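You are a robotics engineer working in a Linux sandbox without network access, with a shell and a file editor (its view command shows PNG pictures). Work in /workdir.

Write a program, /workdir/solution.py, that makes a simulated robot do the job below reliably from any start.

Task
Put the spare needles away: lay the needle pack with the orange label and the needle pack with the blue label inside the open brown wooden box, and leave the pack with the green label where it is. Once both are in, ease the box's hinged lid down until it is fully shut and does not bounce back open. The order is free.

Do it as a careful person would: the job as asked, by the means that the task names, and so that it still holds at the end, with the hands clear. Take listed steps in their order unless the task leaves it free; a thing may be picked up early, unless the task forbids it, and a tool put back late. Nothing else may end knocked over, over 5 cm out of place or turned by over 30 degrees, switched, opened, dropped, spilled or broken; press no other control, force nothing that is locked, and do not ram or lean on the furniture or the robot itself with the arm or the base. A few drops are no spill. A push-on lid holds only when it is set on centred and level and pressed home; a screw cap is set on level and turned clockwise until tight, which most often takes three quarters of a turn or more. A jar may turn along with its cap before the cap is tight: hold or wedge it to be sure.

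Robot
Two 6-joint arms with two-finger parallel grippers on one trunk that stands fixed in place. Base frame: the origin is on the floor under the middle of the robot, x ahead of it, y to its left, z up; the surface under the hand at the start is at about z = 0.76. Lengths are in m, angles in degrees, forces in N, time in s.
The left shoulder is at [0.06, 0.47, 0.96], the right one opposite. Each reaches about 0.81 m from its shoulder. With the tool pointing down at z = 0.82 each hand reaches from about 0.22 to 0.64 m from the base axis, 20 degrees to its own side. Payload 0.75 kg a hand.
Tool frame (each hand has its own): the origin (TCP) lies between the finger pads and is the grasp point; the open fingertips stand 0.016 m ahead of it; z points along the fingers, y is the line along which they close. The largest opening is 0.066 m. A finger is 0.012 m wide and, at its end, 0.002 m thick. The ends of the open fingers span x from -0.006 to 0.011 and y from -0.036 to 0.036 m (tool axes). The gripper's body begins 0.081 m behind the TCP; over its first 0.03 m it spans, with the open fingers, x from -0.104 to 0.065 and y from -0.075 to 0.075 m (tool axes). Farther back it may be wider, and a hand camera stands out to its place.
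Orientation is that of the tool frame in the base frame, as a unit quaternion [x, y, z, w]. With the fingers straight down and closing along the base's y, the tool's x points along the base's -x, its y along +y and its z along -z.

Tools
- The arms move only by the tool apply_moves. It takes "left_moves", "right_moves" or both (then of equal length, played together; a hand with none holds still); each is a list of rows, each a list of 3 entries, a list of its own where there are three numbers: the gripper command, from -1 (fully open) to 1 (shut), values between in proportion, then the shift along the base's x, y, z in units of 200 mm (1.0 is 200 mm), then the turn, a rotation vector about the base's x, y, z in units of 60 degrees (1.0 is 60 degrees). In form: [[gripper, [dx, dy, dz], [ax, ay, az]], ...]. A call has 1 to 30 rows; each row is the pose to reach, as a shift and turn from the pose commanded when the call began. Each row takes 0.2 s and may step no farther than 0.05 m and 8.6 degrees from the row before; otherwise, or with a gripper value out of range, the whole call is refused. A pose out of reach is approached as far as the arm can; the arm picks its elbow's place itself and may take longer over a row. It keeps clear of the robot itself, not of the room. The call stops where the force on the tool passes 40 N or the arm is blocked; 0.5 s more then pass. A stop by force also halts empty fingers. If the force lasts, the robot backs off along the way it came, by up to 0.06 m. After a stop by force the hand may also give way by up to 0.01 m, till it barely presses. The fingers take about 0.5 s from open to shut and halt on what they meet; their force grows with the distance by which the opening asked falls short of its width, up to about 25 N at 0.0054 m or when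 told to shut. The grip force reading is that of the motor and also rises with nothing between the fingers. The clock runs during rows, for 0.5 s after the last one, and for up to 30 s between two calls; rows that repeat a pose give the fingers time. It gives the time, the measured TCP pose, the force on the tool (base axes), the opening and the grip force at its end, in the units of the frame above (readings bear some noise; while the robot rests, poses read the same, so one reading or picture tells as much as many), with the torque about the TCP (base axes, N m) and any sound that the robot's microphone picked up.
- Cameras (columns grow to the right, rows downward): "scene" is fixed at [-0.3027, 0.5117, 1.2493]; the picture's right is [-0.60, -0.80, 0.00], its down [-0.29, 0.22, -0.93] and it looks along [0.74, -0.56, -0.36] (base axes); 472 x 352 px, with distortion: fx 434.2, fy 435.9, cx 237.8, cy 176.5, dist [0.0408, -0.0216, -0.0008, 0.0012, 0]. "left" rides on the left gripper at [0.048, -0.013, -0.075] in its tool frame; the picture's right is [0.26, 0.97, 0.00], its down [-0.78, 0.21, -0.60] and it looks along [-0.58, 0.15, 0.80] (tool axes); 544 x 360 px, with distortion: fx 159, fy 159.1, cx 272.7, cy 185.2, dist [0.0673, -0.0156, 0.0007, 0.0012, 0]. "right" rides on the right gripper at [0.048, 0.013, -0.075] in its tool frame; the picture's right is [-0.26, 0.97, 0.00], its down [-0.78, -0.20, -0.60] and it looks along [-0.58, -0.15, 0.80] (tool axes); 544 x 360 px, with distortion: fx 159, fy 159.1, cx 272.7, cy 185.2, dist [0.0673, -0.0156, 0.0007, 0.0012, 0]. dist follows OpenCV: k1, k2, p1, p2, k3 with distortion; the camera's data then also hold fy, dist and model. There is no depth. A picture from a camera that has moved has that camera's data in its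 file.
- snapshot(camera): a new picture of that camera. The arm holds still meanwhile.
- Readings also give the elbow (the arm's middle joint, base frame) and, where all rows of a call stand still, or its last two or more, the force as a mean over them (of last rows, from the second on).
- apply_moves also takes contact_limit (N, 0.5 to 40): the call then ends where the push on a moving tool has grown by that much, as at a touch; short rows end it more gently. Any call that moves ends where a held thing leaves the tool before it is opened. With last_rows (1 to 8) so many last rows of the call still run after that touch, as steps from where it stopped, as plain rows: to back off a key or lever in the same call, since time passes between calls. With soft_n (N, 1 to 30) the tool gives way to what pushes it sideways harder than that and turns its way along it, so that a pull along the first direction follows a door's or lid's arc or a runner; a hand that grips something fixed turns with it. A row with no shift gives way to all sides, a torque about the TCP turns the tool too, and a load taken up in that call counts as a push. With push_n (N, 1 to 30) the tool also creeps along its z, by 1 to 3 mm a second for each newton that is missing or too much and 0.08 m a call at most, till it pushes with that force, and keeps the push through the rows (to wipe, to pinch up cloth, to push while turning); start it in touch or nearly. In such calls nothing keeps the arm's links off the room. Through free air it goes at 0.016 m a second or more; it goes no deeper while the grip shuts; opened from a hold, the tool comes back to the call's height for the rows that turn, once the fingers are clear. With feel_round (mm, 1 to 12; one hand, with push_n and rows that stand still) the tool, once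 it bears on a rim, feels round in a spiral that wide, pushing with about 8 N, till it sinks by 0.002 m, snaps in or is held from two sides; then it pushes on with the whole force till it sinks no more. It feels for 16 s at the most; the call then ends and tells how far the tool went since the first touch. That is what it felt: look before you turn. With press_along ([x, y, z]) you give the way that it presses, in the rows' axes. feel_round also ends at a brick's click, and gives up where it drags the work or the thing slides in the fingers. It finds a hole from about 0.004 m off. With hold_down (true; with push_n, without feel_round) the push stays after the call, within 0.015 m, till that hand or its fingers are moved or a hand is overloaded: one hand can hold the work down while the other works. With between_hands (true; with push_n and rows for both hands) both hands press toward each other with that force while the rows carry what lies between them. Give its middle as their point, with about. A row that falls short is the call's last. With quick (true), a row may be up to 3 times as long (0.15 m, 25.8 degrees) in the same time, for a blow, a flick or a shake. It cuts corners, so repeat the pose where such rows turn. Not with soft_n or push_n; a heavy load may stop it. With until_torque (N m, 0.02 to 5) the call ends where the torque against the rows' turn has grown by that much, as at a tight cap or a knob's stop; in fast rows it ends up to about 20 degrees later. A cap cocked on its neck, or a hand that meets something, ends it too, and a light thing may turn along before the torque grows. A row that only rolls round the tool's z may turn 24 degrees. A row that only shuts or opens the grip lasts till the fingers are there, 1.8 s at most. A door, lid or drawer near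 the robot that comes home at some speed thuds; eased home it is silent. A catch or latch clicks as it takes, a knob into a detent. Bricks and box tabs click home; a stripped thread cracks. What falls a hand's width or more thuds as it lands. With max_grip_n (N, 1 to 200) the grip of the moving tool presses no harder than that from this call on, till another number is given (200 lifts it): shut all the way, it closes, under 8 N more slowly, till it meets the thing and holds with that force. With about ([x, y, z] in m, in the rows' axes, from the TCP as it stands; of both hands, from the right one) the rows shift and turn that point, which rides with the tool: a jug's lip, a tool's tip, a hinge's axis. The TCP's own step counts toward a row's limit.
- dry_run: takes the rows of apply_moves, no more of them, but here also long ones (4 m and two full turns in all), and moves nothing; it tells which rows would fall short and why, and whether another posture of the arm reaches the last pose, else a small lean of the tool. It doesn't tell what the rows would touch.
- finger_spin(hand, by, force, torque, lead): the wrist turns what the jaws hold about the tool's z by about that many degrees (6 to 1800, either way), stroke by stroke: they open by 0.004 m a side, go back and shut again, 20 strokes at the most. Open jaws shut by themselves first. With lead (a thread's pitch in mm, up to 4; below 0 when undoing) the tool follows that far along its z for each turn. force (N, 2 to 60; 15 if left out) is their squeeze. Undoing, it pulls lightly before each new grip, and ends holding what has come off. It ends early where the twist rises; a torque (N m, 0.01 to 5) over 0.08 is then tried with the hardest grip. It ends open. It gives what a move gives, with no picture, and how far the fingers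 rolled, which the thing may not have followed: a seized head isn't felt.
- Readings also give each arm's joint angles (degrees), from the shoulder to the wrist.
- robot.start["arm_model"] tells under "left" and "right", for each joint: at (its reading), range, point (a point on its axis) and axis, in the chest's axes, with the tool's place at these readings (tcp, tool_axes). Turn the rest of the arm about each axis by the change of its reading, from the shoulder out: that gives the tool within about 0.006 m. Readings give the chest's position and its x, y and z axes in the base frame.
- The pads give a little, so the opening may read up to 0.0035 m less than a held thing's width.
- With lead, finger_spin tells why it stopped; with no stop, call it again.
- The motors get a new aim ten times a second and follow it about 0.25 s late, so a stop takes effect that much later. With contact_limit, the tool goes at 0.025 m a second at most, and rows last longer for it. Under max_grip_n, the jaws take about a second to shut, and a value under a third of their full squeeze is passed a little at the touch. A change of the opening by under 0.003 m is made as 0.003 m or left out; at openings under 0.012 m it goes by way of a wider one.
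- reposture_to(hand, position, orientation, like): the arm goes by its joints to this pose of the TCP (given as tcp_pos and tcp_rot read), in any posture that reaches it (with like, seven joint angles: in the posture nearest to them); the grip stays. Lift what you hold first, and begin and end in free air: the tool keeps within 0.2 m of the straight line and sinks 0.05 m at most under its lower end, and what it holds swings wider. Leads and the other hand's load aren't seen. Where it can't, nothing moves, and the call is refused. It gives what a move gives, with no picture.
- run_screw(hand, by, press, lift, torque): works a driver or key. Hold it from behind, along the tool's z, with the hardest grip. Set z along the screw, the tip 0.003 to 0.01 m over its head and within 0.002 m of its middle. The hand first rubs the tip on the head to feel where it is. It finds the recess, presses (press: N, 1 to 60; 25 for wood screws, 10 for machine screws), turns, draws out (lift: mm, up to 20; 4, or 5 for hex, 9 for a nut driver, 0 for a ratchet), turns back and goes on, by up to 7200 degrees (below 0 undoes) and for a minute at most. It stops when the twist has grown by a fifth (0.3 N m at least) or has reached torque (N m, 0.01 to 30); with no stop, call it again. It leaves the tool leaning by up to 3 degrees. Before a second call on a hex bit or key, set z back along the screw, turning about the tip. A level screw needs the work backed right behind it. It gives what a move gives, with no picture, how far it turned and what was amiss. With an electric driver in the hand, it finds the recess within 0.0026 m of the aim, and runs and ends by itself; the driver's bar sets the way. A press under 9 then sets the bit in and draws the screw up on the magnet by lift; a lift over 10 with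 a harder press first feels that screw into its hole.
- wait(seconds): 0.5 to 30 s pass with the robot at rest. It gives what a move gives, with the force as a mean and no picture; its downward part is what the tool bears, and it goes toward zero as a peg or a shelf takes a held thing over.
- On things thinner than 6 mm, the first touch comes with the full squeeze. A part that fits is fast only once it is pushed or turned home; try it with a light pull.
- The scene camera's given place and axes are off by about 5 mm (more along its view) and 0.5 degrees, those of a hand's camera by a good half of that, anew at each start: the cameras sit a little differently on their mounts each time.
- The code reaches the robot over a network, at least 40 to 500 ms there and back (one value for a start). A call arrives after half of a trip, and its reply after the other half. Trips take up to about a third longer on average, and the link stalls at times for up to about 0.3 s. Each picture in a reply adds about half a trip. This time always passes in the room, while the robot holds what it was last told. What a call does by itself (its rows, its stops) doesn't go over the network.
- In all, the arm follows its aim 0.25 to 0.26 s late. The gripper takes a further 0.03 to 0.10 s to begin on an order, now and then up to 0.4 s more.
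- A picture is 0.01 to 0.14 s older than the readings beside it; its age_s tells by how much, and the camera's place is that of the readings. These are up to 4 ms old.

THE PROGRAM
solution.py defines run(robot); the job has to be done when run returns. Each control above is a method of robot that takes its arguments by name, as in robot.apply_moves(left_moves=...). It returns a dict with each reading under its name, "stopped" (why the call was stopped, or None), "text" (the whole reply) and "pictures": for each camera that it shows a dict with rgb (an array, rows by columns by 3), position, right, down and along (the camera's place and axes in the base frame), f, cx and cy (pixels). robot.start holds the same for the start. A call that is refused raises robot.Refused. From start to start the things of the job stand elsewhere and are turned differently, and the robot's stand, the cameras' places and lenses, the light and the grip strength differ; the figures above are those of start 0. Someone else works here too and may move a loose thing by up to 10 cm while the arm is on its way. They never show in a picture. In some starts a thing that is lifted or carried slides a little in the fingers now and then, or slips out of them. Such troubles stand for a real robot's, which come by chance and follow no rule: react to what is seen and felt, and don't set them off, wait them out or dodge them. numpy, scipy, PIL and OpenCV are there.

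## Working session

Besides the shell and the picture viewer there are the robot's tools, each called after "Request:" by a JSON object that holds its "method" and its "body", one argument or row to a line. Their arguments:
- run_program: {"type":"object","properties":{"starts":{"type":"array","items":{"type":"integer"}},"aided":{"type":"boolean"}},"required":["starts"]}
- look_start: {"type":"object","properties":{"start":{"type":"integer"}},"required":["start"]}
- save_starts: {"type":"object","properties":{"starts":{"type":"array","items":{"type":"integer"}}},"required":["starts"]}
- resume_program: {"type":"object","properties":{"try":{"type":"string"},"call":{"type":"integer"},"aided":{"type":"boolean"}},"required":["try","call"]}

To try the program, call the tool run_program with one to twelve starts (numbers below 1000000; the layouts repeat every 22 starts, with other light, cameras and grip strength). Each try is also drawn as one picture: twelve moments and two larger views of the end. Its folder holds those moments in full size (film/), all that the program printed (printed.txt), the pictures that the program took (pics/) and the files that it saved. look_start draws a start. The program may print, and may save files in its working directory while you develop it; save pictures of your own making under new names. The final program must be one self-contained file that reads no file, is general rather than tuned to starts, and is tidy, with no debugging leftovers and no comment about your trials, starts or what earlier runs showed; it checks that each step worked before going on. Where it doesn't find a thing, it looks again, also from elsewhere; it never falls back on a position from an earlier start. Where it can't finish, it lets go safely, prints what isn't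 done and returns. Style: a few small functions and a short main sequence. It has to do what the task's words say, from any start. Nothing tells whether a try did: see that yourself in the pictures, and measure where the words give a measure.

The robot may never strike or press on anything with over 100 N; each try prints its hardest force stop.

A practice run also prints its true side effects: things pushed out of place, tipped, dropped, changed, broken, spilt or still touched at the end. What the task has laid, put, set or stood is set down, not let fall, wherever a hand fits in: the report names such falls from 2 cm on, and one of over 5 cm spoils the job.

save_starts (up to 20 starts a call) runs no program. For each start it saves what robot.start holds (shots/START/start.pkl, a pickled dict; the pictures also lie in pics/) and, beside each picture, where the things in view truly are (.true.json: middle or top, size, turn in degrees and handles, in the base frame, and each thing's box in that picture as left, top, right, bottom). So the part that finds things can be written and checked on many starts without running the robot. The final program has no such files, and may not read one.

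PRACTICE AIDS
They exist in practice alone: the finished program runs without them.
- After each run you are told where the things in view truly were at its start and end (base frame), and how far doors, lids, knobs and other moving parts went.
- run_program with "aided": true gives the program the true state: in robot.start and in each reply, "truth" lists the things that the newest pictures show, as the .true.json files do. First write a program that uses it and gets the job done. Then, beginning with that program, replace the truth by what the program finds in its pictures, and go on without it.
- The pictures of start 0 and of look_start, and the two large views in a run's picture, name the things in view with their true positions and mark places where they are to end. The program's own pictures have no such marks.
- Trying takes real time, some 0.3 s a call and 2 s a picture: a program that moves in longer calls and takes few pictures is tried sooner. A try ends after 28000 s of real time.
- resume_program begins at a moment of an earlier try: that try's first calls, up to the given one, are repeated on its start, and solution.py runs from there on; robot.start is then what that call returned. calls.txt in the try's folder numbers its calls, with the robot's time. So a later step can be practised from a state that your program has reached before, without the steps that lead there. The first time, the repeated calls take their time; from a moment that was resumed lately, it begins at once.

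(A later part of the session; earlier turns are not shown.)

Request:
{"method": "run_program", "body": {
  "starts": [47,48,50,51,52,56,58,60,61,62]
}}

```text
start 47: the program ran to its end; ended at 314 s after 104 calls; force stops 0; side effects: none; picture: runs/021_start47/film.png
truly, at the start (base frame, m): needle pack middle [0.363, -0.139, 0.763], turned 113.0 degrees; needle box top [0.432, 0.055, 0.766], turned 0.0 degrees; needle pack middle [0.308, 0.371, 0.763], turned -169.0 degrees; needle box lid middle [0.432, 0.126, 0.864], turned to 100.0 degrees (shut 0.0, open 100.0); needle box middle [0.432, 0.055, 0.782], turned 0.0 degrees; needle pack middle [0.317, -0.2, 0.763], turned -90.0 degrees; woven swatch middle [0.595, 0.334, 0.761], its own corners [[0.536, 0.383, 0.761], [0.529, 0.299, 0.761], [0.653, 0.285, 0.761], [0.66, 0.369, 0.761]], 100% lying open; woven swatch middle [0.59, 0.219, 0.761], its own corners [[0.524, 0.259, 0.761], [0.53, 0.174, 0.761], [0.655, 0.18, 0.761], [0.649, 0.264, 0.761]], 100% lying open; needle air button middle [0.746, -0.04, 0.983], slid to -0.0 (shut 0.0, open 0.003); jersey swatch middle [0.59, 0.444, 0.76], its own corners [[0.525, 0.485, 0.76], [0.529, 0.4, 0.76], [0.654, 0.403, 0.76], [0.65, 0.488, 0.76]], 100% lying open; red tension dial middle [0.741, -0.172, 1.026], turned to -0.0 degrees (shut -60.0, open 60.0); green tension dial middle [0.741, -0.199, 1.026], turned to -0.0 degrees (shut -60.0, open 60.0); yellow tension dial middle [0.741, -0.225, 1.026], turned to -0.0 degrees (shut -60.0, open 60.0); tweezer leg middle [0.682, 0.288, 0.764], turned to -0.0 degrees (shut 0.0, open 5.0); tweezers middle [0.688, 0.28, 0.764], turned -90.0 degrees; needle bar middle [0.771, -0.088,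 0.927], slid to 0.0 (shut 0.0, open 0.025)
truly, at the end (base frame, m): needle box top [0.421, 0.039, 0.766], turned -1.0 degrees; needle box lid middle [0.421, 0.035, 0.81], turned to -0.0 degrees (shut 0.0, open 100.0); needle pack middle [0.317, -0.2, 0.763], turned -90.0 degrees; pedal middle [0.592, -0.4, 0.797], turned to -0.0 degrees (shut 0.0, open 12.0); foot control middle [0.592, -0.4, 0.769], turned -90.0 degrees; jersey swatch middle [0.59, 0.444, 0.76], its own corners [[0.525, 0.485, 0.76], [0.529, 0.4, 0.76], [0.654, 0.403, 0.76], [0.65, 0.488, 0.76]], 100% lying open; serger plug middle [0.585, -0.585, 0.801], turned -90.0 degrees; woven swatch middle [0.595, 0.334, 0.761], its own corners [[0.536, 0.383, 0.761], [0.529, 0.299, 0.761], [0.653, 0.285, 0.761], [0.66, 0.369, 0.761]], 100% lying open; fabric offcut middle [0.595, 0.522, 0.761], its own corners [[0.547, 0.532, 0.761], [0.551, 0.508, 0.761], [0.643, 0.513, 0.761], [0.638, 0.538, 0.761]], 100% lying open; fabric offcut middle [0.594, 0.561, 0.761], its own corners [[0.55, 0.583, 0.761], [0.548, 0.558, 0.761], [0.639, 0.54, 0.761], [0.64, 0.565, 0.761]], 100% lying open; woven swatch middle [0.59, 0.219, 0.761], its own corners [[0.524, 0.259, 0.761], [0.53, 0.174, 0.761], [0.655, 0.18, 0.761], [0.649, 0.264, 0.761]], 100% lying open
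truly, parts that move: needle box lid turns from 0 (shut) to 100 (open) degrees: 100 at the start, -0 to 100 on the way, -0 at the end; needle air button slides from 0 (shut) to 3 (open) mm: -0 at the start, -0 to -0 on the way, -0 at the end; red tension dial turns from -60 (shut) to 60 (open) degrees: -0 at the start, -0 to -0 on the way, -0 at the end; green tension dial turns from -60 (shut) to 60 (open) degrees: -0 at the start, -0 to -0 on the way, -0 at the end; yellow tension dial turns from -60 (shut) to 60 (open) degrees: -0 at the start, -0 to -0 on the way, -0 at the end; tweezer leg turns from 0 (shut) to 5 (open) degrees: -0 at the start, -0 to -0 on the way, -0 at the end; needle bar slides from 0 (shut) to 25 (open) mm: 0 at the start, 0 to 0 on the way, 0 at the end; pedal turns from 0 (shut) to 12 (open) degrees: -0 at the start, -0 to -0 on the way, -0 at the end

start 48: the program ran to its end; ended at 305 s after 112 calls; force stops 0; side effects: none; picture: runs/021_start48/film.png
truly, at the start (base frame, m): needle pack middle [0.435, -0.225, 0.763], turned -109.0 degrees; needle box top [0.37, -0.072, 0.766], turned 22.0 degrees; needle pack middle [0.355, 0.162, 0.763], turned 150.0 degrees; needle box lid middle [0.344, -0.006, 0.864], turned to 100.0 degrees (shut 0.0, open 100.0); needle box middle [0.37, -0.072, 0.782], turned 22.0 degrees; needle pack middle [0.385, -0.326, 0.763], turned -90.0 degrees; woven swatch middle [0.59, 0.019, 0.761], its own corners [[0.524, 0.059, 0.761], [0.53, -0.026, 0.761], [0.655, -0.02, 0.761], [0.649, 0.064, 0.761]], 100% lying open
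truly, at the end (base frame, m): needle box top [0.359, -0.071, 0.766], turned 23.0 degrees; needle pack middle [0.389, -0.059, 0.769], turned -157.0 degrees; needle box lid middle [0.361, -0.075, 0.81], turned to -0.0 degrees (shut 0.0, open 100.0); needle pack middle [0.385, -0.326, 0.763], turned -90.0 degrees; fabric offcut middle [0.594, 0.361, 0.761], its own corners [[0.55, 0.383, 0.761], [0.548, 0.359, 0.761], [0.638, 0.341, 0.761], [0.64, 0.365, 0.761]], 100% lying open; pedal middle [0.592, -0.6, 0.797], turned to -0.0 degrees (shut 0.0, open 12.0); fabric offcut middle [0.595, 0.322, 0.761], its own corners [[0.547, 0.332, 0.761], [0.551, 0.308, 0.761], [0.643, 0.313, 0.761], [0.638, 0.338, 0.761]], 100% lying open; yellow tension dial middle [0.741, -0.425, 1.026], turned to -0.0 degrees (shut -60.0, open 60.0); green tension dial middle [0.741, -0.398, 1.026], turned to -0.0 degrees (shut -60.0, open 60.0); blue tension dial middle [0.741, -0.451, 1.026], turned to -0.0 degrees (shut -60.0, open 60.0); red tension dial middle [0.741, -0.372, 1.026], turned to -0.0 degrees (shut -60.0, open 60.0); foot control middle [0.592, -0.6, 0.769], turned -90.0 degrees; front cover middle [0.667, -0.43, 0.786], turned to 90.0 degrees (shut 0.0, open 90.0); jersey swatch middle [0.59, 0.244, 0.76], its own corners [[0.525, 0.285, 0.76], [0.529, 0.2, 0.76], [0.654, 0.204, 0.76], [0.65, 0.288, 0.76]], 100% lying open; needle box middle [0.359, -0.071, 0.782], turned 23.0 degrees
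truly, parts that move: needle box lid turns from 0 (shut) to 100 (open) degrees: 100 at the start, -0 to 100 on the way, -0 at the end; pedal turns from 0 (shut) to 12 (open) degrees: -0 at the start, -0 to -0 on the way, -0 at the end; yellow tension dial turns from -60 (shut) to 60 (open) degrees: -0 at the start, -0 to -0 on the way, -0 at the end; green tension dial turns from -60 (shut) to 60 (open) degrees: -0 at the start, -0 to -0 on the way, -0 at the end; blue tension dial turns from -60 (shut) to 60 (open) degrees: -0 at the start, -0 to -0 on the way, -0 at the end; red tension dial turns from -60 (shut) to 60 (open) degrees: -0 at the start, -0 to -0 on the way, -0 at the end; front cover turns from 0 (shut) to 90 (open) degrees: 90 at the start, 90 to 90 on the way, 90 at the end; needle air button slides from 0 (shut) to 3 (open) mm: -0 at the start, -0 to -0 on the way, -0 at the end

start 50: the program ran to its end; ended at 244 s after 84 calls; force stops 0; side effects: none; picture: runs/021_start50/film.png
truly, at the start (base frame, m): needle pack middle [0.439, -0.217, 0.763], turned 146.0 degrees; needle box top [0.34, -0.053, 0.766], turned -147.0 degrees; needle pack middle [0.384, 0.222, 0.763], turned 30.0 degrees; needle box lid middle [0.379, -0.112, 0.864], turned to 100.0 degrees (shut 0.0, open 100.0); needle box middle [0.34, -0.053, 0.782], turned -147.0 degrees; woven swatch middle [0.54, 0.219, 0.761], its own corners [[0.474, 0.259, 0.761], [0.48, 0.174, 0.761], [0.605, 0.18, 0.761], [0.599, 0.264, 0.761]], 100% lying open; needle pack middle [0.335, -0.316, 0.763], turned -90.0 degrees; needle air button middle [0.696, -0.04, 0.983], slid to -0.0 (shut 0.0, open 0.003); red tension dial middle [0.691, -0.172, 1.026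], turned to -0.0 degrees (shut -60.0, open 60.0); green tension dial middle [0.691, -0.199, 1.026], turned to -0.0 degrees (shut -60.0, open 60.0); yellow tension dial middle [0.691, -0.225, 1.026], turned to -0.0 degrees (shut -60.0, open 60.0); blue tension dial middle [0.691, -0.251, 1.026], turned to -0.0 degrees (shut -60.0, open 60.0); woven swatch middle [0.545, 0.334, 0.761], its own corners [[0.486, 0.383, 0.761], [0.479, 0.299, 0.761], [0.603, 0.285, 0.761], [0.61, 0.369, 0.761]], 100% lying open; tweezer leg middle [0.632, 0.288, 0.764], turned to -0.0 degrees (shut 0.0, open 5.0); foot pressure dial middle [0.758, 0.007, 1.018], turned to -0.0 degrees (shut -60.0, open 60.0); needle bar middle [0.721, -0.088, 0.927], slid to 0.0 (shut 0.0, open 0.025)
truly, at the end (base frame, m): needle pack middle [0.311, -0.063, 0.769], turned -146.0 degrees; needle box top [0.337, -0.049, 0.766], turned -145.0 degrees; needle pack middle [0.363, -0.033, 0.769], turned 35.0 degrees; needle box lid middle [0.334, -0.046, 0.81], turned to -0.0 degrees (shut 0.0, open 100.0); needle pack middle [0.335, -0.316, 0.763], turned -90.0 degrees; pedal middle [0.542, -0.4, 0.797], turned to -0.0 degrees (shut 0.0, open 12.0); foot control middle [0.542, -0.4, 0.769], turned -90.0 degrees; serger plug middle [0.535, -0.585, 0.801], turned -90.0 degrees; blue tension dial middle [0.691, -0.251, 1.026], turned to -0.0 degrees (shut -60.0, open 60.0); yellow tension dial middle [0.691, -0.225, 1.026], turned to -0.0 degrees (shut -60.0, open 60.0); green tension dial middle [0.691, -0.199, 1.026], turned to -0.0 degrees (shut -60.0, open 60.0); woven swatch middle [0.54, 0.219, 0.761], its own corners [[0.474, 0.259, 0.761], [0.48, 0.174, 0.761], [0.605, 0.18, 0.761], [0.599, 0.264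, 0.761]], 100% lying open; front cover middle [0.617, -0.23, 0.786], turned to 90.0 degrees (shut 0.0, open 90.0); red tension dial middle [0.691, -0.172, 1.026], turned to -0.0 degrees (shut -60.0, open 60.0); tweezer leg middle [0.632, 0.288, 0.764], turned to -0.0 degrees (shut 0.0, open 5.0)
truly, parts that move: needle box lid turns from 0 (shut) to 100 (open) degrees: 100 at the start, -0 to 100 on the way, -0 at the end; needle air button slides from 0 (shut) to 3 (open) mm: -0 at the start, -0 to -0 on the way, -0 at the end; red tension dial turns from -60 (shut) to 60 (open) degrees: -0 at the start, -0 to -0 on the way, -0 at the end; green tension dial turns from -60 (shut) to 60 (open) degrees: -0 at the start, -0 to -0 on the way, -0 at the end; yellow tension dial turns from -60 (shut) to 60 (open) degrees: -0 at the start, -0 to -0 on the way, -0 at the end; blue tension dial turns from -60 (shut) to 60 (open) degrees: -0 at the start, -0 to -0 on the way, -0 at the end; tweezer leg turns from 0 (shut) to 5 (open) degrees: -0 at the start, -0 to -0 on the way, -0 at the end; foot pressure dial turns from -60 (shut) to 60 (open) degrees: -0 at the start, -0 to -0 on the way, -0 at the end

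start 51: the program ran to its end; ended at 290 s after 99 calls; force stops 0; side effects: none; picture: runs/021_start51/film.png
truly, at the start (base frame, m): needle pack middle [0.473, -0.202, 0.763], turned 55.0 degrees; needle box top [0.32, -0.03, 0.766], turned -110.0 degrees; needle pack middle [0.48, 0.18, 0.763], turned -153.0 degrees; needle box lid middle [0.387, -0.054, 0.864], turned to 100.0 degrees (shut 0.0, open 100.0); needle box middle [0.32, -0.03, 0.782], turned -110.0 degrees; needle pack middle [0.385, -0.275, 0.763], turned -90.0 degrees; woven swatch middle [0.595, 0.134, 0.761], its own corners [[0.536, 0.183, 0.761], [0.529, 0.099, 0.761], [0.653, 0.085, 0.761], [0.66, 0.169, 0.761]], 100% lying open; woven swatch middle [0.59, 0.019, 0.761], its own corners [[0.524, 0.059, 0.761], [0.53, -0.026, 0.761], [0.655, -0.02, 0.761], [0.649, 0.064, 0.761]], 100% lying open; jersey swatch middle [0.59, 0.244, 0.76], its own corners [[0.525, 0.285, 0.76], [0.529, 0.2, 0.76], [0.654, 0.204, 0.76], [0.65, 0.288, 0.76]], 100% lying open; tweezer leg middle [0.682, 0.088, 0.764], turned to -0.0 degrees (shut 0.0, open 5.0); fabric offcut middle [0.595, 0.322, 0.761], its own corners [[0.547, 0.332, 0.761], [0.551, 0.308, 0.761], [0.643, 0.313, 0.761], [0.638, 0.338, 0.761]], 100% lying open; tweezers middle [0.688, 0.08, 0.764], turned -90.0 degrees; needle air button middle [0.746, -0.24, 0.983], slid to -0.0 (shut 0.0, open 0.003); fabric offcut middle [0.594, 0.361, 0.761], its own corners [[0.55, 0.383, 0.761], [0.548, 0.359, 0.761], [0.638, 0.341, 0.761], [0.64, 0.365, 0.761]], 100% lying open
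truly, at the end (base frame, m): needle pack middle [0.305, -0.056, 0.769], turned -105.0 degrees; needle box top [0.313, -0.031, 0.766], turned -105.0 degrees; needle pack middle [0.324, -0.002, 0.769], turned 75.0 degrees; needle box lid middle [0.308, -0.03, 0.81], turned to -0.0 degrees (shut 0.0, open 100.0); needle pack middle [0.385, -0.275, 0.763], turned -90.0 degrees; pedal middle [0.592, -0.6, 0.797], turned to -0.0 degrees (shut 0.0, open 12.0); yellow tension dial middle [0.741, -0.425, 1.026], turned to -0.0 degrees (shut -60.0, open 60.0); green tension dial middle [0.741, -0.398, 1.026], turned to -0.0 degrees (shut -60.0, open 60.0); blue tension dial middle [0.741, -0.451, 1.026], turned to -0.0 degrees (shut -60.0, open 60.0); red tension dial middle [0.741, -0.372, 1.026], turned to -0.0 degrees (shut -60.0, open 60.0); foot control middle [0.592, -0.6, 0.769], turned -90.0 degrees; front cover middle [0.667, -0.43, 0.786], turned to 90.0 degrees (shut 0.0, open 90.0); jersey swatch middle [0.59, 0.244, 0.76], its own corners [[0.525, 0.285, 0.76], [0.529, 0.2, 0.76], [0.654, 0.204, 0.76], [0.65, 0.288, 0.76]], 100% lying open
truly, parts that move: needle box lid turns from 0 (shut) to 100 (open) degrees: 100 at the start, -0 to 100 on the way, -0 at the end; tweezer leg turns from 0 (shut) to 5 (open) degrees: -0 at the start, -0 to -0 on the way, -0 at the end; needle air button slides from 0 (shut) to 3 (open) mm: -0 at the start, -0 to -0 on the way, -0 at the end; pedal turns from 0 (shut) to 12 (open) degrees: -0 at the start, -0 to -0 on the way, -0 at the end; yellow tension dial turns from -60 (shut) to 60 (open) degrees: -0 at the start, -0 to -0 on the way, -0 at the end; green tension dial turns from -60 (shut) to 60 (open) degrees: -0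 at the start, -0 to -0 on the way, -0 at the end; blue tension dial turns from -60 (shut) to 60 (open) degrees: -0 at the start, -0 to -0 on the way, -0 at the end; red tension dial turns from -60 (shut) to 60 (open) degrees: -0 at the start, -0 to -0 on the way, -0 at the end

start 52: the program ran to its end; ended at 221 s after 85 calls; force stops 0; side effects: none; picture: runs/021_start52/film.png
truly, at the start (base frame, m): needle pack middle [0.423, -0.165, 0.763], turned 52.0 degrees; needle box top [0.381, -0.001, 0.766], turned -22.0 degrees; needle pack middle [0.316, 0.288, 0.763], turned -80.0 degrees; needle box lid middle [0.407, 0.065, 0.864], turned to 100.0 degrees (shut 0.0, open 100.0); needle box middle [0.381, -0.001, 0.782], turned -22.0 degrees; needle pack middle [0.385, -0.326, 0.763], turned -90.0 degrees
truly, at the end (base frame, m): needle box top [0.37, -0.008, 0.766], turned -23.0 degrees; needle box lid middle [0.368, -0.012, 0.81], turned to -0.0 degrees (shut 0.0, open 100.0); needle pack middle [0.385, -0.326, 0.763], turned -90.0 degrees; pedal middle [0.592, -0.4, 0.797], turned to -0.0 degrees (shut 0.0, open 12.0); foot control middle [0.592, -0.4, 0.769], turned -90.0 degrees; serger plug middle [0.585, -0.585, 0.801], turned -90.0 degrees; jersey swatch middle [0.59, 0.444, 0.76], its own corners [[0.525, 0.485, 0.76], [0.529, 0.4, 0.76], [0.654, 0.404, 0.76], [0.65, 0.488, 0.76]], 100% lying open; woven swatch middle [0.595, 0.334, 0.761], its own corners [[0.536, 0.383, 0.761], [0.529, 0.299, 0.761], [0.653, 0.285, 0.761], [0.66, 0.369, 0.761]], 100% lying open; fabric offcut middle [0.595, 0.522, 0.761], its own corners [[0.547, 0.532, 0.761], [0.551, 0.508, 0.761], [0.643, 0.513, 0.761], [0.638, 0.538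, 0.761]], 100% lying open; fabric offcut middle [0.594, 0.561, 0.761], its own corners [[0.55, 0.583, 0.761], [0.548, 0.559, 0.761], [0.638, 0.541, 0.761], [0.64, 0.565, 0.761]], 100% lying open; woven swatch middle [0.59, 0.219, 0.761], its own corners [[0.524, 0.259, 0.761], [0.53, 0.174, 0.761], [0.655, 0.18, 0.761], [0.649, 0.264, 0.761]], 100% lying open; blue tension dial middle [0.741, -0.251, 1.026], turned to -0.0 degrees (shut -60.0, open 60.0)
truly, parts that move: needle box lid turns from 0 (shut) to 100 (open) degrees: 100 at the start, -0 to 100 on the way, -0 at the end; pedal turns from 0 (shut) to 12 (open) degrees: -0 at the start, -0 to -0 on the way, -0 at the end; blue tension dial turns from -60 (shut) to 60 (open) degrees: -0 at the start, -0 to -0 on the way, -0 at the end; needle air button slides from 0 (shut) to 3 (open) mm: -0 at the start, -0 to -0 on the way, -0 at the end; red tension dial turns from -60 (shut) to 60 (open) degrees: -0 at the start, -0 to -0 on the way, -0 at the end; green tension dial turns from -60 (shut) to 60 (open) degrees: -0 at the start, -0 to -0 on the way, -0 at the end; yellow tension dial turns from -60 (shut) to 60 (open) degrees: -0 at the start, -0 to -0 on the way, -0 at the end; front cover turns from 0 (shut) to 90 (open) degrees: 90 at the start, 90 to 90 on the way, 90 at the end

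start 56: the program ran to its end; ended at 281 s after 104 calls; force stops 0; side effects: none; picture: runs/021_start56/film.png
truly, at the start (base frame, m): needle pack middle [0.483, -0.207, 0.763], turned 14.0 degrees; needle box top [0.413, -0.021, 0.766], turned 18.0 degrees; needle pack middle [0.488, 0.155, 0.763], turned -70.0 degrees; needle box lid middle [0.391, 0.046, 0.864], turned to 100.0 degrees (shut 0.0, open 100.0); needle box middle [0.413, -0.021, 0.782], turned 18.0 degrees; needle pack middle [0.35, -0.3, 0.763], turned -90.0 degrees; woven swatch middle [0.59, 0.119, 0.761], its own corners [[0.524, 0.159, 0.761], [0.53, 0.074, 0.761], [0.655, 0.08, 0.761], [0.649, 0.164, 0.761]], 100% lying open; woven swatch middle [0.595, 0.234, 0.761], its own corners [[0.536, 0.283, 0.761], [0.529, 0.199, 0.761], [0.653, 0.185, 0.761], [0.66, 0.269, 0.761]], 100% lying open; jersey swatch middle [0.59, 0.344, 0.76], its own corners [[0.525, 0.385, 0.76], [0.529, 0.3, 0.76], [0.654, 0.304, 0.76], [0.65, 0.388, 0.76]], 100% lying open; needle air button middle [0.746, -0.14, 0.983], slid to -0.0 (shut 0.0, open 0.003); tweezer leg middle [0.682, 0.188, 0.764], turned to -0.0 degrees (shut 0.0, open 5.0); tweezers middle [0.688, 0.18, 0.764], turned -90.0 degrees; red tension dial middle [0.741, -0.272, 1.026], turned to -0.0 degrees (shut -60.0, open 60.0); green tension dial middle [0.741, -0.298, 1.026], turned to -0.0 degrees (shut -60.0, open 60.0)
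truly, at the end (base frame, m): needle box top [0.411, -0.034, 0.766], turned 17.0 degrees; needle box lid middle [0.412, -0.038, 0.81], turned to -0.0 degrees (shut 0.0, open 100.0); needle pack middle [0.35, -0.3, 0.763], turned -90.0 degrees; pedal middle [0.592, -0.5, 0.797], turned to -0.0 degrees (shut 0.0, open 12.0); fabric offcut middle [0.595, 0.422, 0.761], its own corners [[0.547, 0.432, 0.761], [0.551, 0.408, 0.761], [0.643, 0.413, 0.761], [0.638, 0.438, 0.761]], 100% lying open; foot control middle [0.592, -0.5, 0.769], turned -90.0 degrees; fabric offcut middle [0.594, 0.461, 0.761], its own corners [[0.55, 0.483, 0.761], [0.548, 0.459, 0.761], [0.638, 0.441, 0.761], [0.64, 0.465, 0.761]], 100% lying open; jersey swatch middle [0.59, 0.344, 0.76], its own corners [[0.525, 0.385, 0.76], [0.529, 0.3, 0.76], [0.654, 0.304, 0.76], [0.65, 0.388, 0.76]], 100% lying open; blue tension dial middle [0.741, -0.351, 1.026], turned to -0.0 degrees (shut -60.0, open 60.0); yellow tension dial middle [0.741, -0.325, 1.026], turned to -0.0 degrees (shut -60.0, open 60.0); green tension dial middle [0.741, -0.298, 1.026], turned to -0.0 degrees (shut -60.0, open 60.0); woven swatch middle [0.595, 0.234, 0.761], its own corners [[0.536, 0.283, 0.761], [0.529, 0.199, 0.761], [0.653, 0.185, 0.761], [0.66, 0.269, 0.761]], 100% lying open; red tension dial middle [0.741, -0.272, 1.026], turned to -0.0 degrees (shut -60.0, open 60.0); front cover middle [0.667, -0.33, 0.786], turned to 90.0 degrees (shut 0.0, open 90.0); serger plug middle [0.585, -0.685, 0.801], turned -90.0 degrees
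truly, parts that move: needle box lid turns from 0 (shut) to 100 (open) degrees: 100 at the start, -0 to 100 on the way, -0 at the end; needle air button slides from 0 (shut) to 3 (open) mm: -0 at the start, -0 to -0 on the way, -0 at the end; tweezer leg turns from 0 (shut) to 5 (open) degrees: -0 at the start, -0 to -0 on the way, -0 at the end; red tension dial turns from -60 (shut) to 60 (open) degrees: -0 at the start, -0 to -0 on the way, -0 at the end; green tension dial turns from -60 (shut) to 60 (open) degrees: -0 at the start, -0 to -0 on the way, -0 at the end; pedal turns from 0 (shut) to 12 (open) degrees: -0 at the start, -0 to -0 on the way, -0 at the end; blue tension dial turns from -60 (shut) to 60 (open) degrees: -0 at the start, -0 to -0 on the way, -0 at the end; yellow tension dial turns from -60 (shut) to 60 (open) degrees: -0 at the start, -0 to -0 on the way, -0 at the end

start 58: the program ran to its end; ended at 399 s after 153 calls; force stops 0; side effects: none; picture: runs/021_start58/film.png
truly, at the start (base frame, m): needle pack middle [0.26, -0.214, 0.763], turned 169.0 degrees; needle box top [0.407, -0.11, 0.766], turned 78.0 degrees; needle pack middle [0.433, 0.195, 0.763], turned 0.0 degrees; needle box lid middle [0.338, -0.095, 0.864], turned to 100.0 degrees (shut 0.0, open 100.0); needle box middle [0.407, -0.11, 0.782], turned 78.0 degrees; needle pack middle [0.335, -0.356, 0.763], turned -90.0 degrees; woven swatch middle [0.54, 0.169, 0.761], its own corners [[0.474, 0.209, 0.761], [0.48, 0.124, 0.761], [0.605, 0.13, 0.761], [0.599, 0.214, 0.761]], 100% lying open; green tension dial middle [0.691, -0.249, 1.026], turned to -0.0 degrees (shut -60.0, open 60.0); red tension dial middle [0.691, -0.222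, 1.026], turned to -0.0 degrees (shut -60.0, open 60.0); yellow tension dial middle [0.691, -0.275, 1.026], turned to -0.0 degrees (shut -60.0, open 60.0); blue tension dial middle [0.69, -0.301, 1.026], turned to -0.0 degrees (shut -60.0, open 60.0); needle air button middle [0.696, -0.09, 0.983], slid to -0.0 (shut 0.0, open 0.003); front cover middle [0.617, -0.28, 0.786], turned to 90.0 degrees (shut 0.0, open 90.0); pedal middle [0.542, -0.45, 0.797], turned to -0.0 degrees (shut 0.0, open 12.0); woven swatch middle [0.545, 0.284, 0.761], its own corners [[0.486, 0.333, 0.761], [0.479, 0.249, 0.761], [0.603, 0.235, 0.761], [0.61, 0.319, 0.761]], 100% lying open; foot control middle [0.542, -0.45, 0.769], turned -90.0 degrees
truly, at the end (base frame, m): needle pack middle [0.429, -0.071, 0.769], turned -102.0 degrees; needle box top [0.42, -0.113, 0.766], turned 78.0 degrees; needle pack middle [0.414, -0.141, 0.769], turned 78.0 degrees; needle box lid middle [0.424, -0.114, 0.81], turned to -0.0 degrees (shut 0.0, open 100.0); needle pack middle [0.335, -0.356, 0.763], turned -90.0 degrees; pedal middle [0.542, -0.45, 0.797], turned to -0.0 degrees (shut 0.0, open 12.0); jersey swatch middle [0.54, 0.394, 0.76], its own corners [[0.475, 0.435, 0.76], [0.479, 0.35, 0.76], [0.604, 0.353, 0.76], [0.6, 0.438, 0.76]], 100% lying open; foot control middle [0.542, -0.45, 0.769], turned -90.0 degrees; fabric offcut middle [0.545, 0.472, 0.761], its own corners [[0.497, 0.482, 0.761], [0.501, 0.458, 0.761], [0.593, 0.463, 0.761], [0.588, 0.488, 0.761]], 100% lying open; fabric offcut middle [0.544, 0.511, 0.761], its own corners [[0.5, 0.533, 0.761], [0.498, 0.508, 0.761], [0.589, 0.49, 0.761], [0.59, 0.515, 0.761]], 100% lying open; blue tension dial middle [0.69,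 -0.301, 1.026], turned to -0.0 degrees (shut -60.0, open 60.0); woven swatch middle [0.545, 0.284, 0.761], its own corners [[0.486, 0.333, 0.761], [0.479, 0.249, 0.761], [0.603, 0.235, 0.761], [0.61, 0.319, 0.761]], 100% lying open; serger plug middle [0.535, -0.635, 0.801], turned -90.0 degrees; yellow tension dial middle [0.691, -0.275, 1.026], turned to -0.0 degrees (shut -60.0, open 60.0); green tension dial middle [0.691, -0.249, 1.026], turned to -0.0 degrees (shut -60.0, open 60.0); red tension dial middle [0.691, -0.222, 1.026], turned to -0.0 degrees (shut -60.0, open 60.0)
truly, parts that move: needle box lid turns from 0 (shut) to 100 (open) degrees: 100 at the start, -0 to 100 on the way, -0 at the end; green tension dial turns from -60 (shut) to 60 (open) degrees: -0 at the start, -0 to -0 on the way, -0 at the end; red tension dial turns from -60 (shut) to 60 (open) degrees: -0 at the start, -0 to -0 on the way, -0 at the end; yellow tension dial turns from -60 (shut) to 60 (open) degrees: -0 at the start, -0 to -0 on the way, -0 at the end; blue tension dial turns from -60 (shut) to 60 (open) degrees: -0 at the start, -0 to -0 on the way, -0 at the end; needle air button slides from 0 (shut) to 3 (open) mm: -0 at the start, -0 to -0 on the way, -0 at the end; front cover turns from 0 (shut) to 90 (open) degrees: 90 at the start, 90 to 90 on the way, 90 at the end; pedal turns from 0 (shut) to 12 (open) degrees: -0 at the start, -0 to -0 on the way, -0 at the end

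start 60: the program ran to its end; ended at 241 s after 96 calls; force stops 0; side effects: none; picture: runs/021_start60/film.png
truly, at the start (base frame, m): needle pack middle [0.428, -0.166, 0.763], turned -46.0 degrees; needle box top [0.286, 0.167, 0.766], turned -150.0 degrees; needle pack middle [0.249, 0.319, 0.763], turned 133.0 degrees; needle box lid middle [0.321, 0.106, 0.864], turned to 100.0 degrees (shut 0.0, open 100.0); pedal middle [0.542, -0.4, 0.797], turned to -0.0 degrees (shut 0.0, open 12.0); serger plug middle [0.535, -0.585, 0.801], turned -90.0 degrees; foot control middle [0.542, -0.4, 0.769], turned -90.0 degrees; needle box middle [0.286, 0.167, 0.782], turned -150.0 degrees; needle pack middle [0.335, -0.23, 0.763], turned -90.0 degrees; foot lever middle [0.762, -0.32, 0.933], turned to -0.0 degrees (shut -8.0, open 36.0); front cover middle [0.617, -0.23, 0.786], turned to 90.0 degrees (shut 0.0, open 90.0); serger cord middle [0.744, -0.46, 0.792]; thread cone middle [0.762, -0.579, 0.84], turned -20.0 degrees; woven swatch middle [0.54, 0.219, 0.761], its own corners [[0.474, 0.259, 0.761], [0.48, 0.174, 0.761], [0.605, 0.18, 0.761], [0.599, 0.264, 0.761]], 100% lying open; woven swatch middle [0.545, 0.334, 0.761], its own corners [[0.486, 0.383, 0.761], [0.479, 0.299, 0.761], [0.603, 0.285, 0.761], [0.61, 0.369, 0.761]], 100% lying open; stitch length dial middle [0.766, -0.287, 0.89], turned to 0.0 degrees (shut -60.0, open 60.0)
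truly, at the end (base frame, m): needle box top [0.297, 0.17, 0.766], turned -149.0 degrees; needle box lid middle [0.294, 0.174, 0.81], turned to -0.0 degrees (shut 0.0, open 100.0); pedal middle [0.542, -0.4, 0.797], turned to -0.0 degrees (shut 0.0, open 12.0); jersey swatch middle [0.54, 0.444, 0.76], its own corners [[0.475, 0.485, 0.76], [0.479, 0.4, 0.76], [0.604, 0.404, 0.76], [0.6, 0.488, 0.76]], 100% lying open; needle pack middle [0.335, -0.23, 0.763], turned -90.0 degrees; foot control middle [0.542, -0.4, 0.769], turned -90.0 degrees; serger plug middle [0.535, -0.585, 0.801], turned -90.0 degrees; fabric offcut middle [0.545, 0.522, 0.761], its own corners [[0.497, 0.532, 0.761], [0.501, 0.508, 0.761], [0.593, 0.513, 0.761], [0.588, 0.538, 0.761]], 100% lying open; woven swatch middle [0.545, 0.334, 0.761], its own corners [[0.486, 0.383, 0.761], [0.479, 0.299, 0.761], [0.603, 0.285, 0.761], [0.61, 0.369, 0.761]], 100% lying open; needle box middle [0.297, 0.17, 0.782], turned -149.0 degrees; fabric offcut middle [0.544, 0.561, 0.761], its own corners [[0.5, 0.583, 0.761], [0.498, 0.559, 0.761], [0.588, 0.541, 0.761], [0.59, 0.565, 0.761]], 100% lying open; woven swatch middle [0.54, 0.219, 0.761], its own corners [[0.474, 0.259, 0.761], [0.48, 0.174, 0.761], [0.605, 0.18, 0.761], [0.599, 0.264, 0.761]], 100% lying open; tailors chalk middle [0.653, 0.435, 0.763], turned -90.0 degrees; tailors chalk middle [0.652, 0.496, 0.763], turned -60.0 degrees; tweezer leg middle [0.632, 0.288, 0.764], turned to -0.0 degrees (shut 0.0, open 5.0); tweezers middle [0.638, 0.28, 0.764], turned -90.0 degrees
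truly, parts that move: needle box lid turns from 0 (shut) to 100 (open) degrees: 100 at the start, -0 to 100 on the way, -0 at the end; pedal turns from 0 (shut) to 12 (open) degrees: -0 at the start, -0 to -0 on the way, -0 at the end; foot lever turns from -8 (shut) to 36 (open) degrees: -0 at the start, -0 to -0 on the way, -0 at the end; front cover turns from 0 (shut) to 90 (open) degrees: 90 at the start, 90 to 90 on the way, 90 at the end; stitch length dial turns from -60 (shut) to 60 (open) degrees: 0 at the start, 0 to 0 on the way, 0 at the end; tweezer leg turns from 0 (shut) to 5 (open) degrees: -0 at the start, -0 to -0 on the way, -0 at the end; needle air button slides from 0 (shut) to 3 (open) mm: -0 at the start, -0 to -0 on the way, -0 at the end; threading lever turns from 0 (shut) to 80 (open) degrees: -0 at the start, -0 to -0 on the way, -0 at the end

start 61: the program ran to its end; ended at 200 s after 77 calls; force stops 0; side effects: none; picture: runs/021_start61/film.png
truly, at the start (base frame, m): needle pack middle [0.329, -0.12, 0.763], turned 146.0 degrees; needle box top [0.365, 0.113, 0.766], turned 88.0 degrees; needle pack middle [0.414, 0.34, 0.763], turned -24.0 degrees; needle box lid middle [0.294, 0.115, 0.864], turned to 100.0 degrees (shut 0.0, open 100.0); needle box middle [0.365, 0.113, 0.782], turned 88.0 degrees; needle pack middle [0.385, -0.295, 0.763], turned -90.0 degrees
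truly, at the end (base frame, m): needle box top [0.377, 0.12, 0.766], turned 89.0 degrees; needle box lid middle [0.381, 0.119, 0.81], turned to -0.0 degrees (shut 0.0, open 100.0); needle pack middle [0.385, -0.295, 0.763], turned -90.0 degrees; pedal middle [0.592, -0.4, 0.797], turned to -0.0 degrees (shut 0.0, open 12.0); jersey swatch middle [0.59, 0.444, 0.76], its own corners [[0.525, 0.485, 0.76], [0.529, 0.4, 0.76], [0.654, 0.404, 0.76], [0.65, 0.488, 0.76]], 100% lying open; serger plug middle [0.585, -0.585, 0.801], turned -90.0 degrees; foot control middle [0.592, -0.4, 0.769], turned -90.0 degrees; woven swatch middle [0.595, 0.334, 0.761], its own corners [[0.536, 0.383, 0.761], [0.529, 0.299, 0.761], [0.653, 0.285, 0.761], [0.66, 0.369, 0.761]], 100% lying open; needle box middle [0.377, 0.12, 0.782], turned 89.0 degrees; woven swatch middle [0.59, 0.219, 0.761], its own corners [[0.524, 0.259, 0.761], [0.53, 0.174, 0.761], [0.655, 0.18, 0.761], [0.649, 0.264, 0.761]], 100% lying open
truly, parts that move: needle box lid turns from 0 (shut) to 100 (open) degrees: 100 at the start, -0 to 100 on the way, -0 at the end; pedal turns from 0 (shut) to 12 (open) degrees: -0 at the start, -0 to -0 on the way, -0 at the end; blue tension dial turns from -60 (shut) to 60 (open) degrees: -0 at the start, -0 to -0 on the way, -0 at the end; red tension dial turns from -60 (shut) to 60 (open) degrees: -0 at the start, -0 to -0 on the way, -0 at the end; front cover turns from 0 (shut) to 90 (open) degrees: 90 at the start, 90 to 90 on the way, 90 at the end; green tension dial turns from -60 (shut) to 60 (open) degrees: -0 at the start, -0 to -0 on the way, -0 at the end; yellow tension dial turns from -60 (shut) to 60 (open) degrees: -0 at the start, -0 to -0 on the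 way, -0 at the end; needle air button slides from 0 (shut) to 3 (open) mm: -0 at the start, -0 to -0 on the way, -0 at the end

start 62: the program ran to its end; ended at 269 s after 89 calls; force stops 0; side effects: none; picture: runs/021_start62/film.png
truly, at the start (base frame, m): needle pack middle [0.395, -0.204, 0.763], turned 79.0 degrees; needle box top [0.38, 0.062, 0.766], turned -89.0 degrees; needle pack middle [0.436, 0.228, 0.763], turned -149.0 degrees; needle box lid middle [0.451, 0.063, 0.864], turned to 100.0 degrees (shut 0.0, open 100.0); needle box middle [0.38, 0.062, 0.782], turned -89.0 degrees; needle pack middle [0.385, -0.261, 0.763], turned -90.0 degrees; woven swatch middle [0.595, 0.234, 0.761], its own corners [[0.536, 0.283, 0.761], [0.529, 0.199, 0.761], [0.653, 0.185, 0.761], [0.66, 0.269, 0.761]], 100% lying open; woven swatch middle [0.59, 0.119, 0.761], its own corners [[0.524, 0.159, 0.761], [0.53, 0.074, 0.761], [0.655, 0.08, 0.761], [0.649, 0.164, 0.761]], 100% lying open
truly, at the end (base frame, m): needle box top [0.382, 0.06, 0.766], turned -89.0 degrees; needle box lid middle [0.378, 0.06, 0.81], turned to -0.0 degrees (shut 0.0, open 100.0); needle pack middle [0.385, -0.261, 0.763], turned -90.0 degrees; pedal middle [0.592, -0.5, 0.797], turned to -0.0 degrees (shut 0.0, open 12.0); fabric offcut middle [0.595, 0.422, 0.761], its own corners [[0.547, 0.432, 0.761], [0.551, 0.408, 0.761], [0.643, 0.413, 0.761], [0.638, 0.438, 0.761]], 100% lying open; fabric offcut middle [0.594, 0.461, 0.761], its own corners [[0.55, 0.483, 0.761], [0.548, 0.459, 0.761], [0.638, 0.441, 0.761], [0.64, 0.465, 0.761]], 100% lying open; jersey swatch middle [0.59, 0.344, 0.76], its own corners [[0.525, 0.385, 0.76], [0.529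, 0.3, 0.76], [0.654, 0.304, 0.76], [0.65, 0.388, 0.76]], 100% lying open; foot control middle [0.592, -0.5, 0.769], turned -90.0 degrees; blue tension dial middle [0.741, -0.351, 1.026], turned to -0.0 degrees (shut -60.0, open 60.0); yellow tension dial middle [0.741, -0.325, 1.026], turned to -0.0 degrees (shut -60.0, open 60.0); green tension dial middle [0.741, -0.298, 1.026], turned to -0.0 degrees (shut -60.0, open 60.0); woven swatch middle [0.595, 0.234, 0.761], its own corners [[0.536, 0.283, 0.761], [0.529, 0.199, 0.761], [0.653, 0.185, 0.761], [0.66, 0.269, 0.761]], 100% lying open; front cover middle [0.667, -0.33, 0.786], turned to 90.0 degrees (shut 0.0, open 90.0)
truly, parts that move: needle box lid turns from 0 (shut) to 100 (open) degrees: 100 at the start, -0 to 100 on the way, -0 at the end; pedal turns from 0 (shut) to 12 (open) degrees: -0 at the start, -0 to -0 on the way, -0 at the end; blue tension dial turns from -60 (shut) to 60 (open) degrees: -0 at the start, -0 to -0 on the way, -0 at the end; yellow tension dial turns from -60 (shut) to 60 (open) degrees: -0 at the start, -0 to -0 on the way, -0 at the end; green tension dial turns from -60 (shut) to 60 (open) degrees: -0 at the start, -0 to -0 on the way, -0 at the end; front cover turns from 0 (shut) to 90 (open) degrees: 90 at the start, 90 to 90 on the way, 90 at the end; red tension dial turns from -60 (shut) to 60 (open) degrees: -0 at the start, -0 to -0 on the way, -0 at the end; tweezer leg turns from 0 (shut) to 5 (open) degrees: -0 at the start, -0 to -0 on the way, -0 at the end
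```

```bash
cd /workdir; python3 dev/brief.py 021
```

```text
021_start47 f 0l:bXo 1l:bXo 
   ORANGE f 2r:Xgo [r] 3r:Xo 4r:o got <left> LOST f 5l:bXo f 6r:Xgo [r] 7r:Xo 8r:Xo got 9r:X laid f 10l:bXo 
   BLUE f 11l:bX [l] 12l:bX 13l:b got 14l:X laid f 15l:bXo 
   LID f 16l:bXo left [0,0,60,20] 17l:X 18l:X knob <left> down click f 19l:X 
021_start48 f 0l:b 1r:bX 2r:bXg 
   ORANGE f 3l:bX 4r:bX 5r:Xgo 6r:Xgo [r] 7r:Xo 8r:Xo got 9r:X laid f 10r:bXgo 
   BLUE f 11l:bX [l RELAY] 12l:bX 13l:bX got laid f 14l:bX [r] 15r:bX 16r:bX got 17r:X laid f 18r:bXgo 
   LID f 19r:bXgo right [0,-30,25,-20] 20r:X 21r:X knob down <left> click f 22r:Xg 
021_start50 f 0l:bX 1r:bX 
   ORANGE f 2l:bX 3r:Xgo 4r:Xgo [r] 5r:Xo 6r:o got 7r:X laid f 8r:bXo 
   BLUE f 9l:bX [l] 10l:b 11l:b got 12l:X laid f 13r:bXo 
   LID f 14r:bXo right [0,0,40,0] 15r:X 16r:X knob <left> down click f 17r:X 
021_start51 f 0l:bX 1r:X 
   ORANGE f 2l:bX 3r:X 4r:go 5r:Xgo [r] 6r:o 7r:o got 8r:X laid f 9r:Xo 
   BLUE f 10l:bX [l] 11l:bX 12l:b got 13l:X laid f 14l:bXgo 
   LID f 15r:bXgo right [0,30,40,0] 16r:X 17r:X knob down click f 18r:X 
021_start52 f 0l:bXo 1l:bXgo 
   ORANGE f 2r:Xgo [r] 3r:Xo 4r:Xo got 5r:X laid f 6r:Xgo 
   BLUE f 7l:bX [l] 8l:b 9l:b got 10l:X laid f 11l:bXgo 
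   LID f 12l:bXgo left [0,0,60,20] 13l:X 14l:X knob <left> down click f 15l:X 
021_start56 f 0l: 1r:Xgo 2r:bXg 
   ORANGE f 3r:Xgo [r] 4r:o 5r:o got 6r:X laid f 7r:Xgo 
   BLUE f 8l:bX [l RELAY] 9l:bX 10l:bX got laid f 11r:bXg [r] 12r:bX 13r:bX got 14r:X laid f 15r:bXgo 
   LID f 16r:bXgo left [0,0,40,30] 17l:X 18l:X knob down click f 19l:Xg 
021_start58 f 0l:b 1r:Xgo 2r:bXgo 
   ORANGE f 3r:Xo [r] 4r:Xo 5r:Xo got <left> LOST f 6r:bXgo f 7r:Xgo [r] 8r:Xo 9r:Xo got 10r:X laid f 11r:bXgo 
   BLUE f 12l:bXo [l RELAY] 13l:b 14l:b got <left> LOST f 15r:bXgo f 16l:bXo [l RELAY] 17l:b 18l:b got <left> LOST f 19r:bXgo f 20l:bXo [r] 21r:b 22r:b got 23r:X laid f 24r:bXgo 
   LID f 25r:bXgo right [0,0,40,0] 26r:X 27r:X knob down click f 28r:Xg 
021_start60 f 0l:bXo 
   ORANGE f 1r:Xgo [r RELAY] 2r:o 3r:o got laid f 4r:Xgo [l] 5l:Xo 6l:Xo got 7l:X laid f 8l:bXo 
   BLUE f 9l:bX [l] 10l:bX 11l:bX got 12l:X laid f 13l:bXo 
   LID f 14l:bXo left [180,0,15,-20] 15l:X 16l:X knob down click f 17l:X 
021_start61 f 0l:Xo 
   ORANGE f 1r:Xo [l cross] 2l:Xo 3l:Xo got 4l:X laid f 5l:bXo 
   BLUE f 6l:bXo [l] 7l:bX 8l:bX got 9l:X laid f 10l:bXo 
   LID f 11l:bXo left [0,0,40,0] 12l:X 13l:X knob <left> down click f 14l:X 
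021_start62 f 0l:bX 1l:Xgo 
   ORANGE f 2r:Xgo [r] 3r:Xo 4r:Xo got 5r:X laid f 6l:Xgo 
   BLUE f 7l:bXo [l] 8l:bX 9l:bX got 10l:X laid f 11l:bXo 
   LID f 12l:bXgo left [180,-45,25,-20] 13l:X 14l:X knob down <left> click f 15l:Xg 
```

View /workdir/runs/021_start58/film.png

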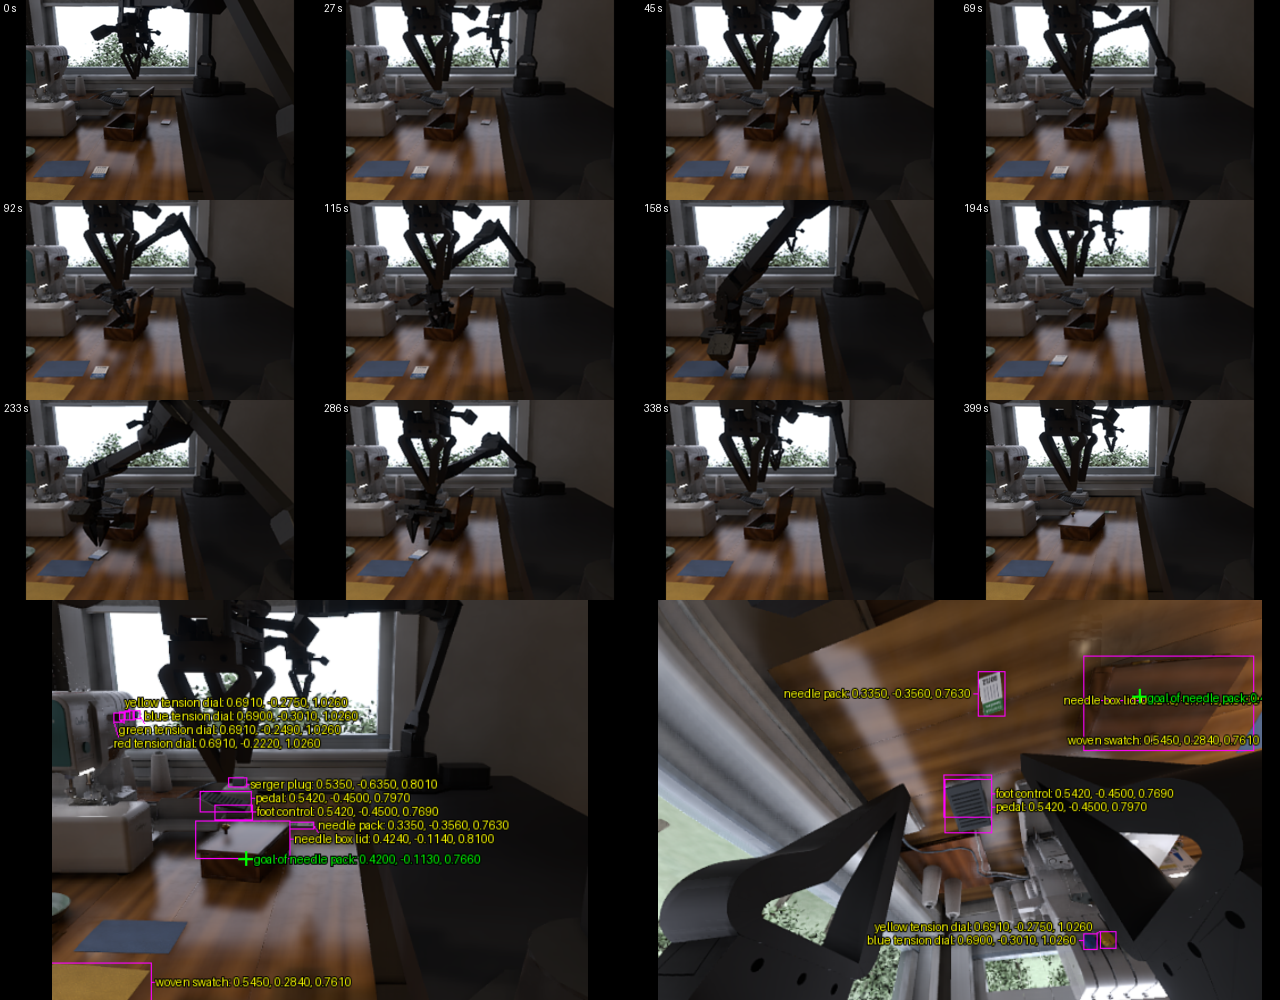

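```bash
cd /workdir; for s in 47 58; do echo == $s; grep -n -B7 -A3 "left the tool" runs/021_start$s/log.txt | sed -E 's/(box:[0-9.]+ box:[0-9.]+)( box:[0-9.]+)+/\1../' | cut -c1-200 | grep -v LOOK | head -50; done
```

```text
== 47
23-    t=51.1 apply_moves r n=3 pos [0.3641, -0.1366, 0.777] F [-5.2, -4.7, 5.3] gap 0.053 0.2 
24-    t=53.3 apply_moves r n=3 pos [0.3667, -0.1402, 0.777] F [0.7, -1.5, 8.2] gap 0.0354 11.1 
25-< pick True
26-> lay right orange
27-    t=55.0 apply_moves r n=4 pos [0.3647, -0.138, 0.8141] F [0.4, 0.7, -10.1] gap 0.0354 11.0 
28-      lay cost 3.9933 in box [-0.03, 0.0] z [0.01, 0.34, -0.94]
29-    t=59.1 apply_moves r n=30 pos [0.3686, -0.1162, 0.8275] F [6.7, 6.7, 0.9] gap 0.001 0.1 
30:      TEXT stopped in row 4 (right hand): the held thing left the tool; the commanded pose is now the measured one
31-< lay False
32-> let_go right
33-    t=60.9 apply_moves r n=3 pos [0.3683, -0.1166, 0.8275] F [-3.7, -2.9, -1.4] gap 0.0454 0.1 
--
121-    t=254.3 apply_moves l n=7 pos [0.4284, 0.178, 0.9241] F [3.0, 1.0, 5.6] gap 0.036 0.1 
123-    t=261.3 apply_moves l n=5 pos [0.4314, 0.1529, 0.9085] F [-9.0, 4.7, 2.4] gap 0.036 0.1 
124-    t=264.2 apply_moves l n=3 pos [0.4317, 0.1524, 0.9084] F [-5.7, 3.6, 3.4] gap 0.0157 3.5 
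125-< take_knob True
126-> ease_down left
127-    t=265.6 apply_moves l n=30 pos [0.4289, 0.1417, 0.9068] F [1.8, 1.1, -1.9] gap 0.0137 2.7 
128:      TEXT stopped in row 4 (left hand): the held thing left the tool; the commanded pose is now the measured one
129-    t=272.5 apply_moves l n=30 pos [0.4279, 0.0154, 0.8553] F [-13.5, 14.1, 1.8] gap 0.014 3.4 
130-    t=275.0 apply_moves l n=8 pos [0.4288, 0.0096, 0.8414] F [-11.1, 12.0, 6.7] gap 0.0144 4.0 
131-< ease_down True
== 58
27-    t=53.5 apply_moves r n=3 pos [0.2581, -0.2169, 0.7756] F [0.0, 0.5, 3.0] gap 0.0353 10.8 
28-< pick True
29-> lay right orange
30-    t=54.9 apply_moves r n=4 pos [0.2582, -0.217, 0.8177] F [-1.7, -2.3, -11.4] gap 0.0353 10.7 
31-      lay cost 2.8824 in box [-0.03, 0.0] z [-0.17, 0.04, -0.98]
32-    t=63.3 apply_moves r n=30 pos [0.4061, -0.1589, 0.8508] F [-14.5, -13.1, -0.4] gap 0.0353 10.6 
33-    t=66.2 apply_moves r n=5 pos [0.4068, -0.137, 0.8418] F [-0.4, -0.6, -1.0] gap 0.0 23.6 
34:      TEXT stopped in row 5 (right hand): the held thing left the tool; the commanded pose is now the measured one
35-< lay False
36-> let_go right
37-    t=67.6 apply_moves r n=3 pos [0.4068, -0.137, 0.8418] F [-1.0, 0.2, -0.2] gap 0.0457 0.1 
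--
94-    t=163.5 apply_moves l n=3 pos [0.432, 0.1962, 0.7767] F [-1.4, -0.1, 6.4] gap 0.0353 11.5 
95-< pick True
96-> lay left blue
97-    t=164.9 apply_moves l n=4 pos [0.4294, 0.1985, 0.8125] F [-0.9, 0.9, -10.2] gap 0.0353 11.2 
98-      lay cost 64.7884 in box [-0.03, 0.008] z [0.07, -0.52, -0.85]
99-      lay cost 7.126 in box [0.1533, -0.0135] z [-0.02, -0.17, -0.98]
100-    t=170.6 apply_moves l n=9 pos [0.4561, 0.0931, 0.8325] F [-0.5, 0.5, -0.2] gap 0.0 0.0 
101:      TEXT stopped in row 6 (left hand): the held thing left the tool; the commanded pose is now the measured one
102-< lay False
103-> let_go left
104-    t=171.9 apply_moves l n=3 pos [0.4561, 0.0931, 0.8325] F [-0.5, -0.1, 0.3] gap 0.0462 0.1 
--
128-< pick True
129-> lay left blue
130-    t=227.0 apply_moves l n=4 pos [0.448, 0.1294, 0.8086] F [1.2, 0.0, -8.7] gap 0.0354 9.2 
131-      lay cost 64.6206 in box [-0.03, 0.008] z [0.07, -0.52, -0.85]
132-      lay cost 6.7724 in box [0.2145, -0.0104] z [0.0, 0.0, -1.0]
133-    t=231.0 apply_moves l n=4 pos [0.4609, 0.092, 0.8437] F [-17.5, 16.8, 0.0] gap 0.0354 9.1 
134-    t=233.1 apply_moves l n=7 pos [0.4594, 0.0933, 0.8081] F [-10.0, 10.3, -1.2] gap 0.0083 0.2 
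135:      TEXT stopped in row 5 (left hand): the held thing left the tool; the commanded pose is now the measured one
136-< lay False
137-> let_go left
138-    t=234.7 apply_moves l n=3 pos [0.46, 0.0924, 0.8076] F [-5.5, 5.2, -1.7] gap 0.0458 0.0 
```

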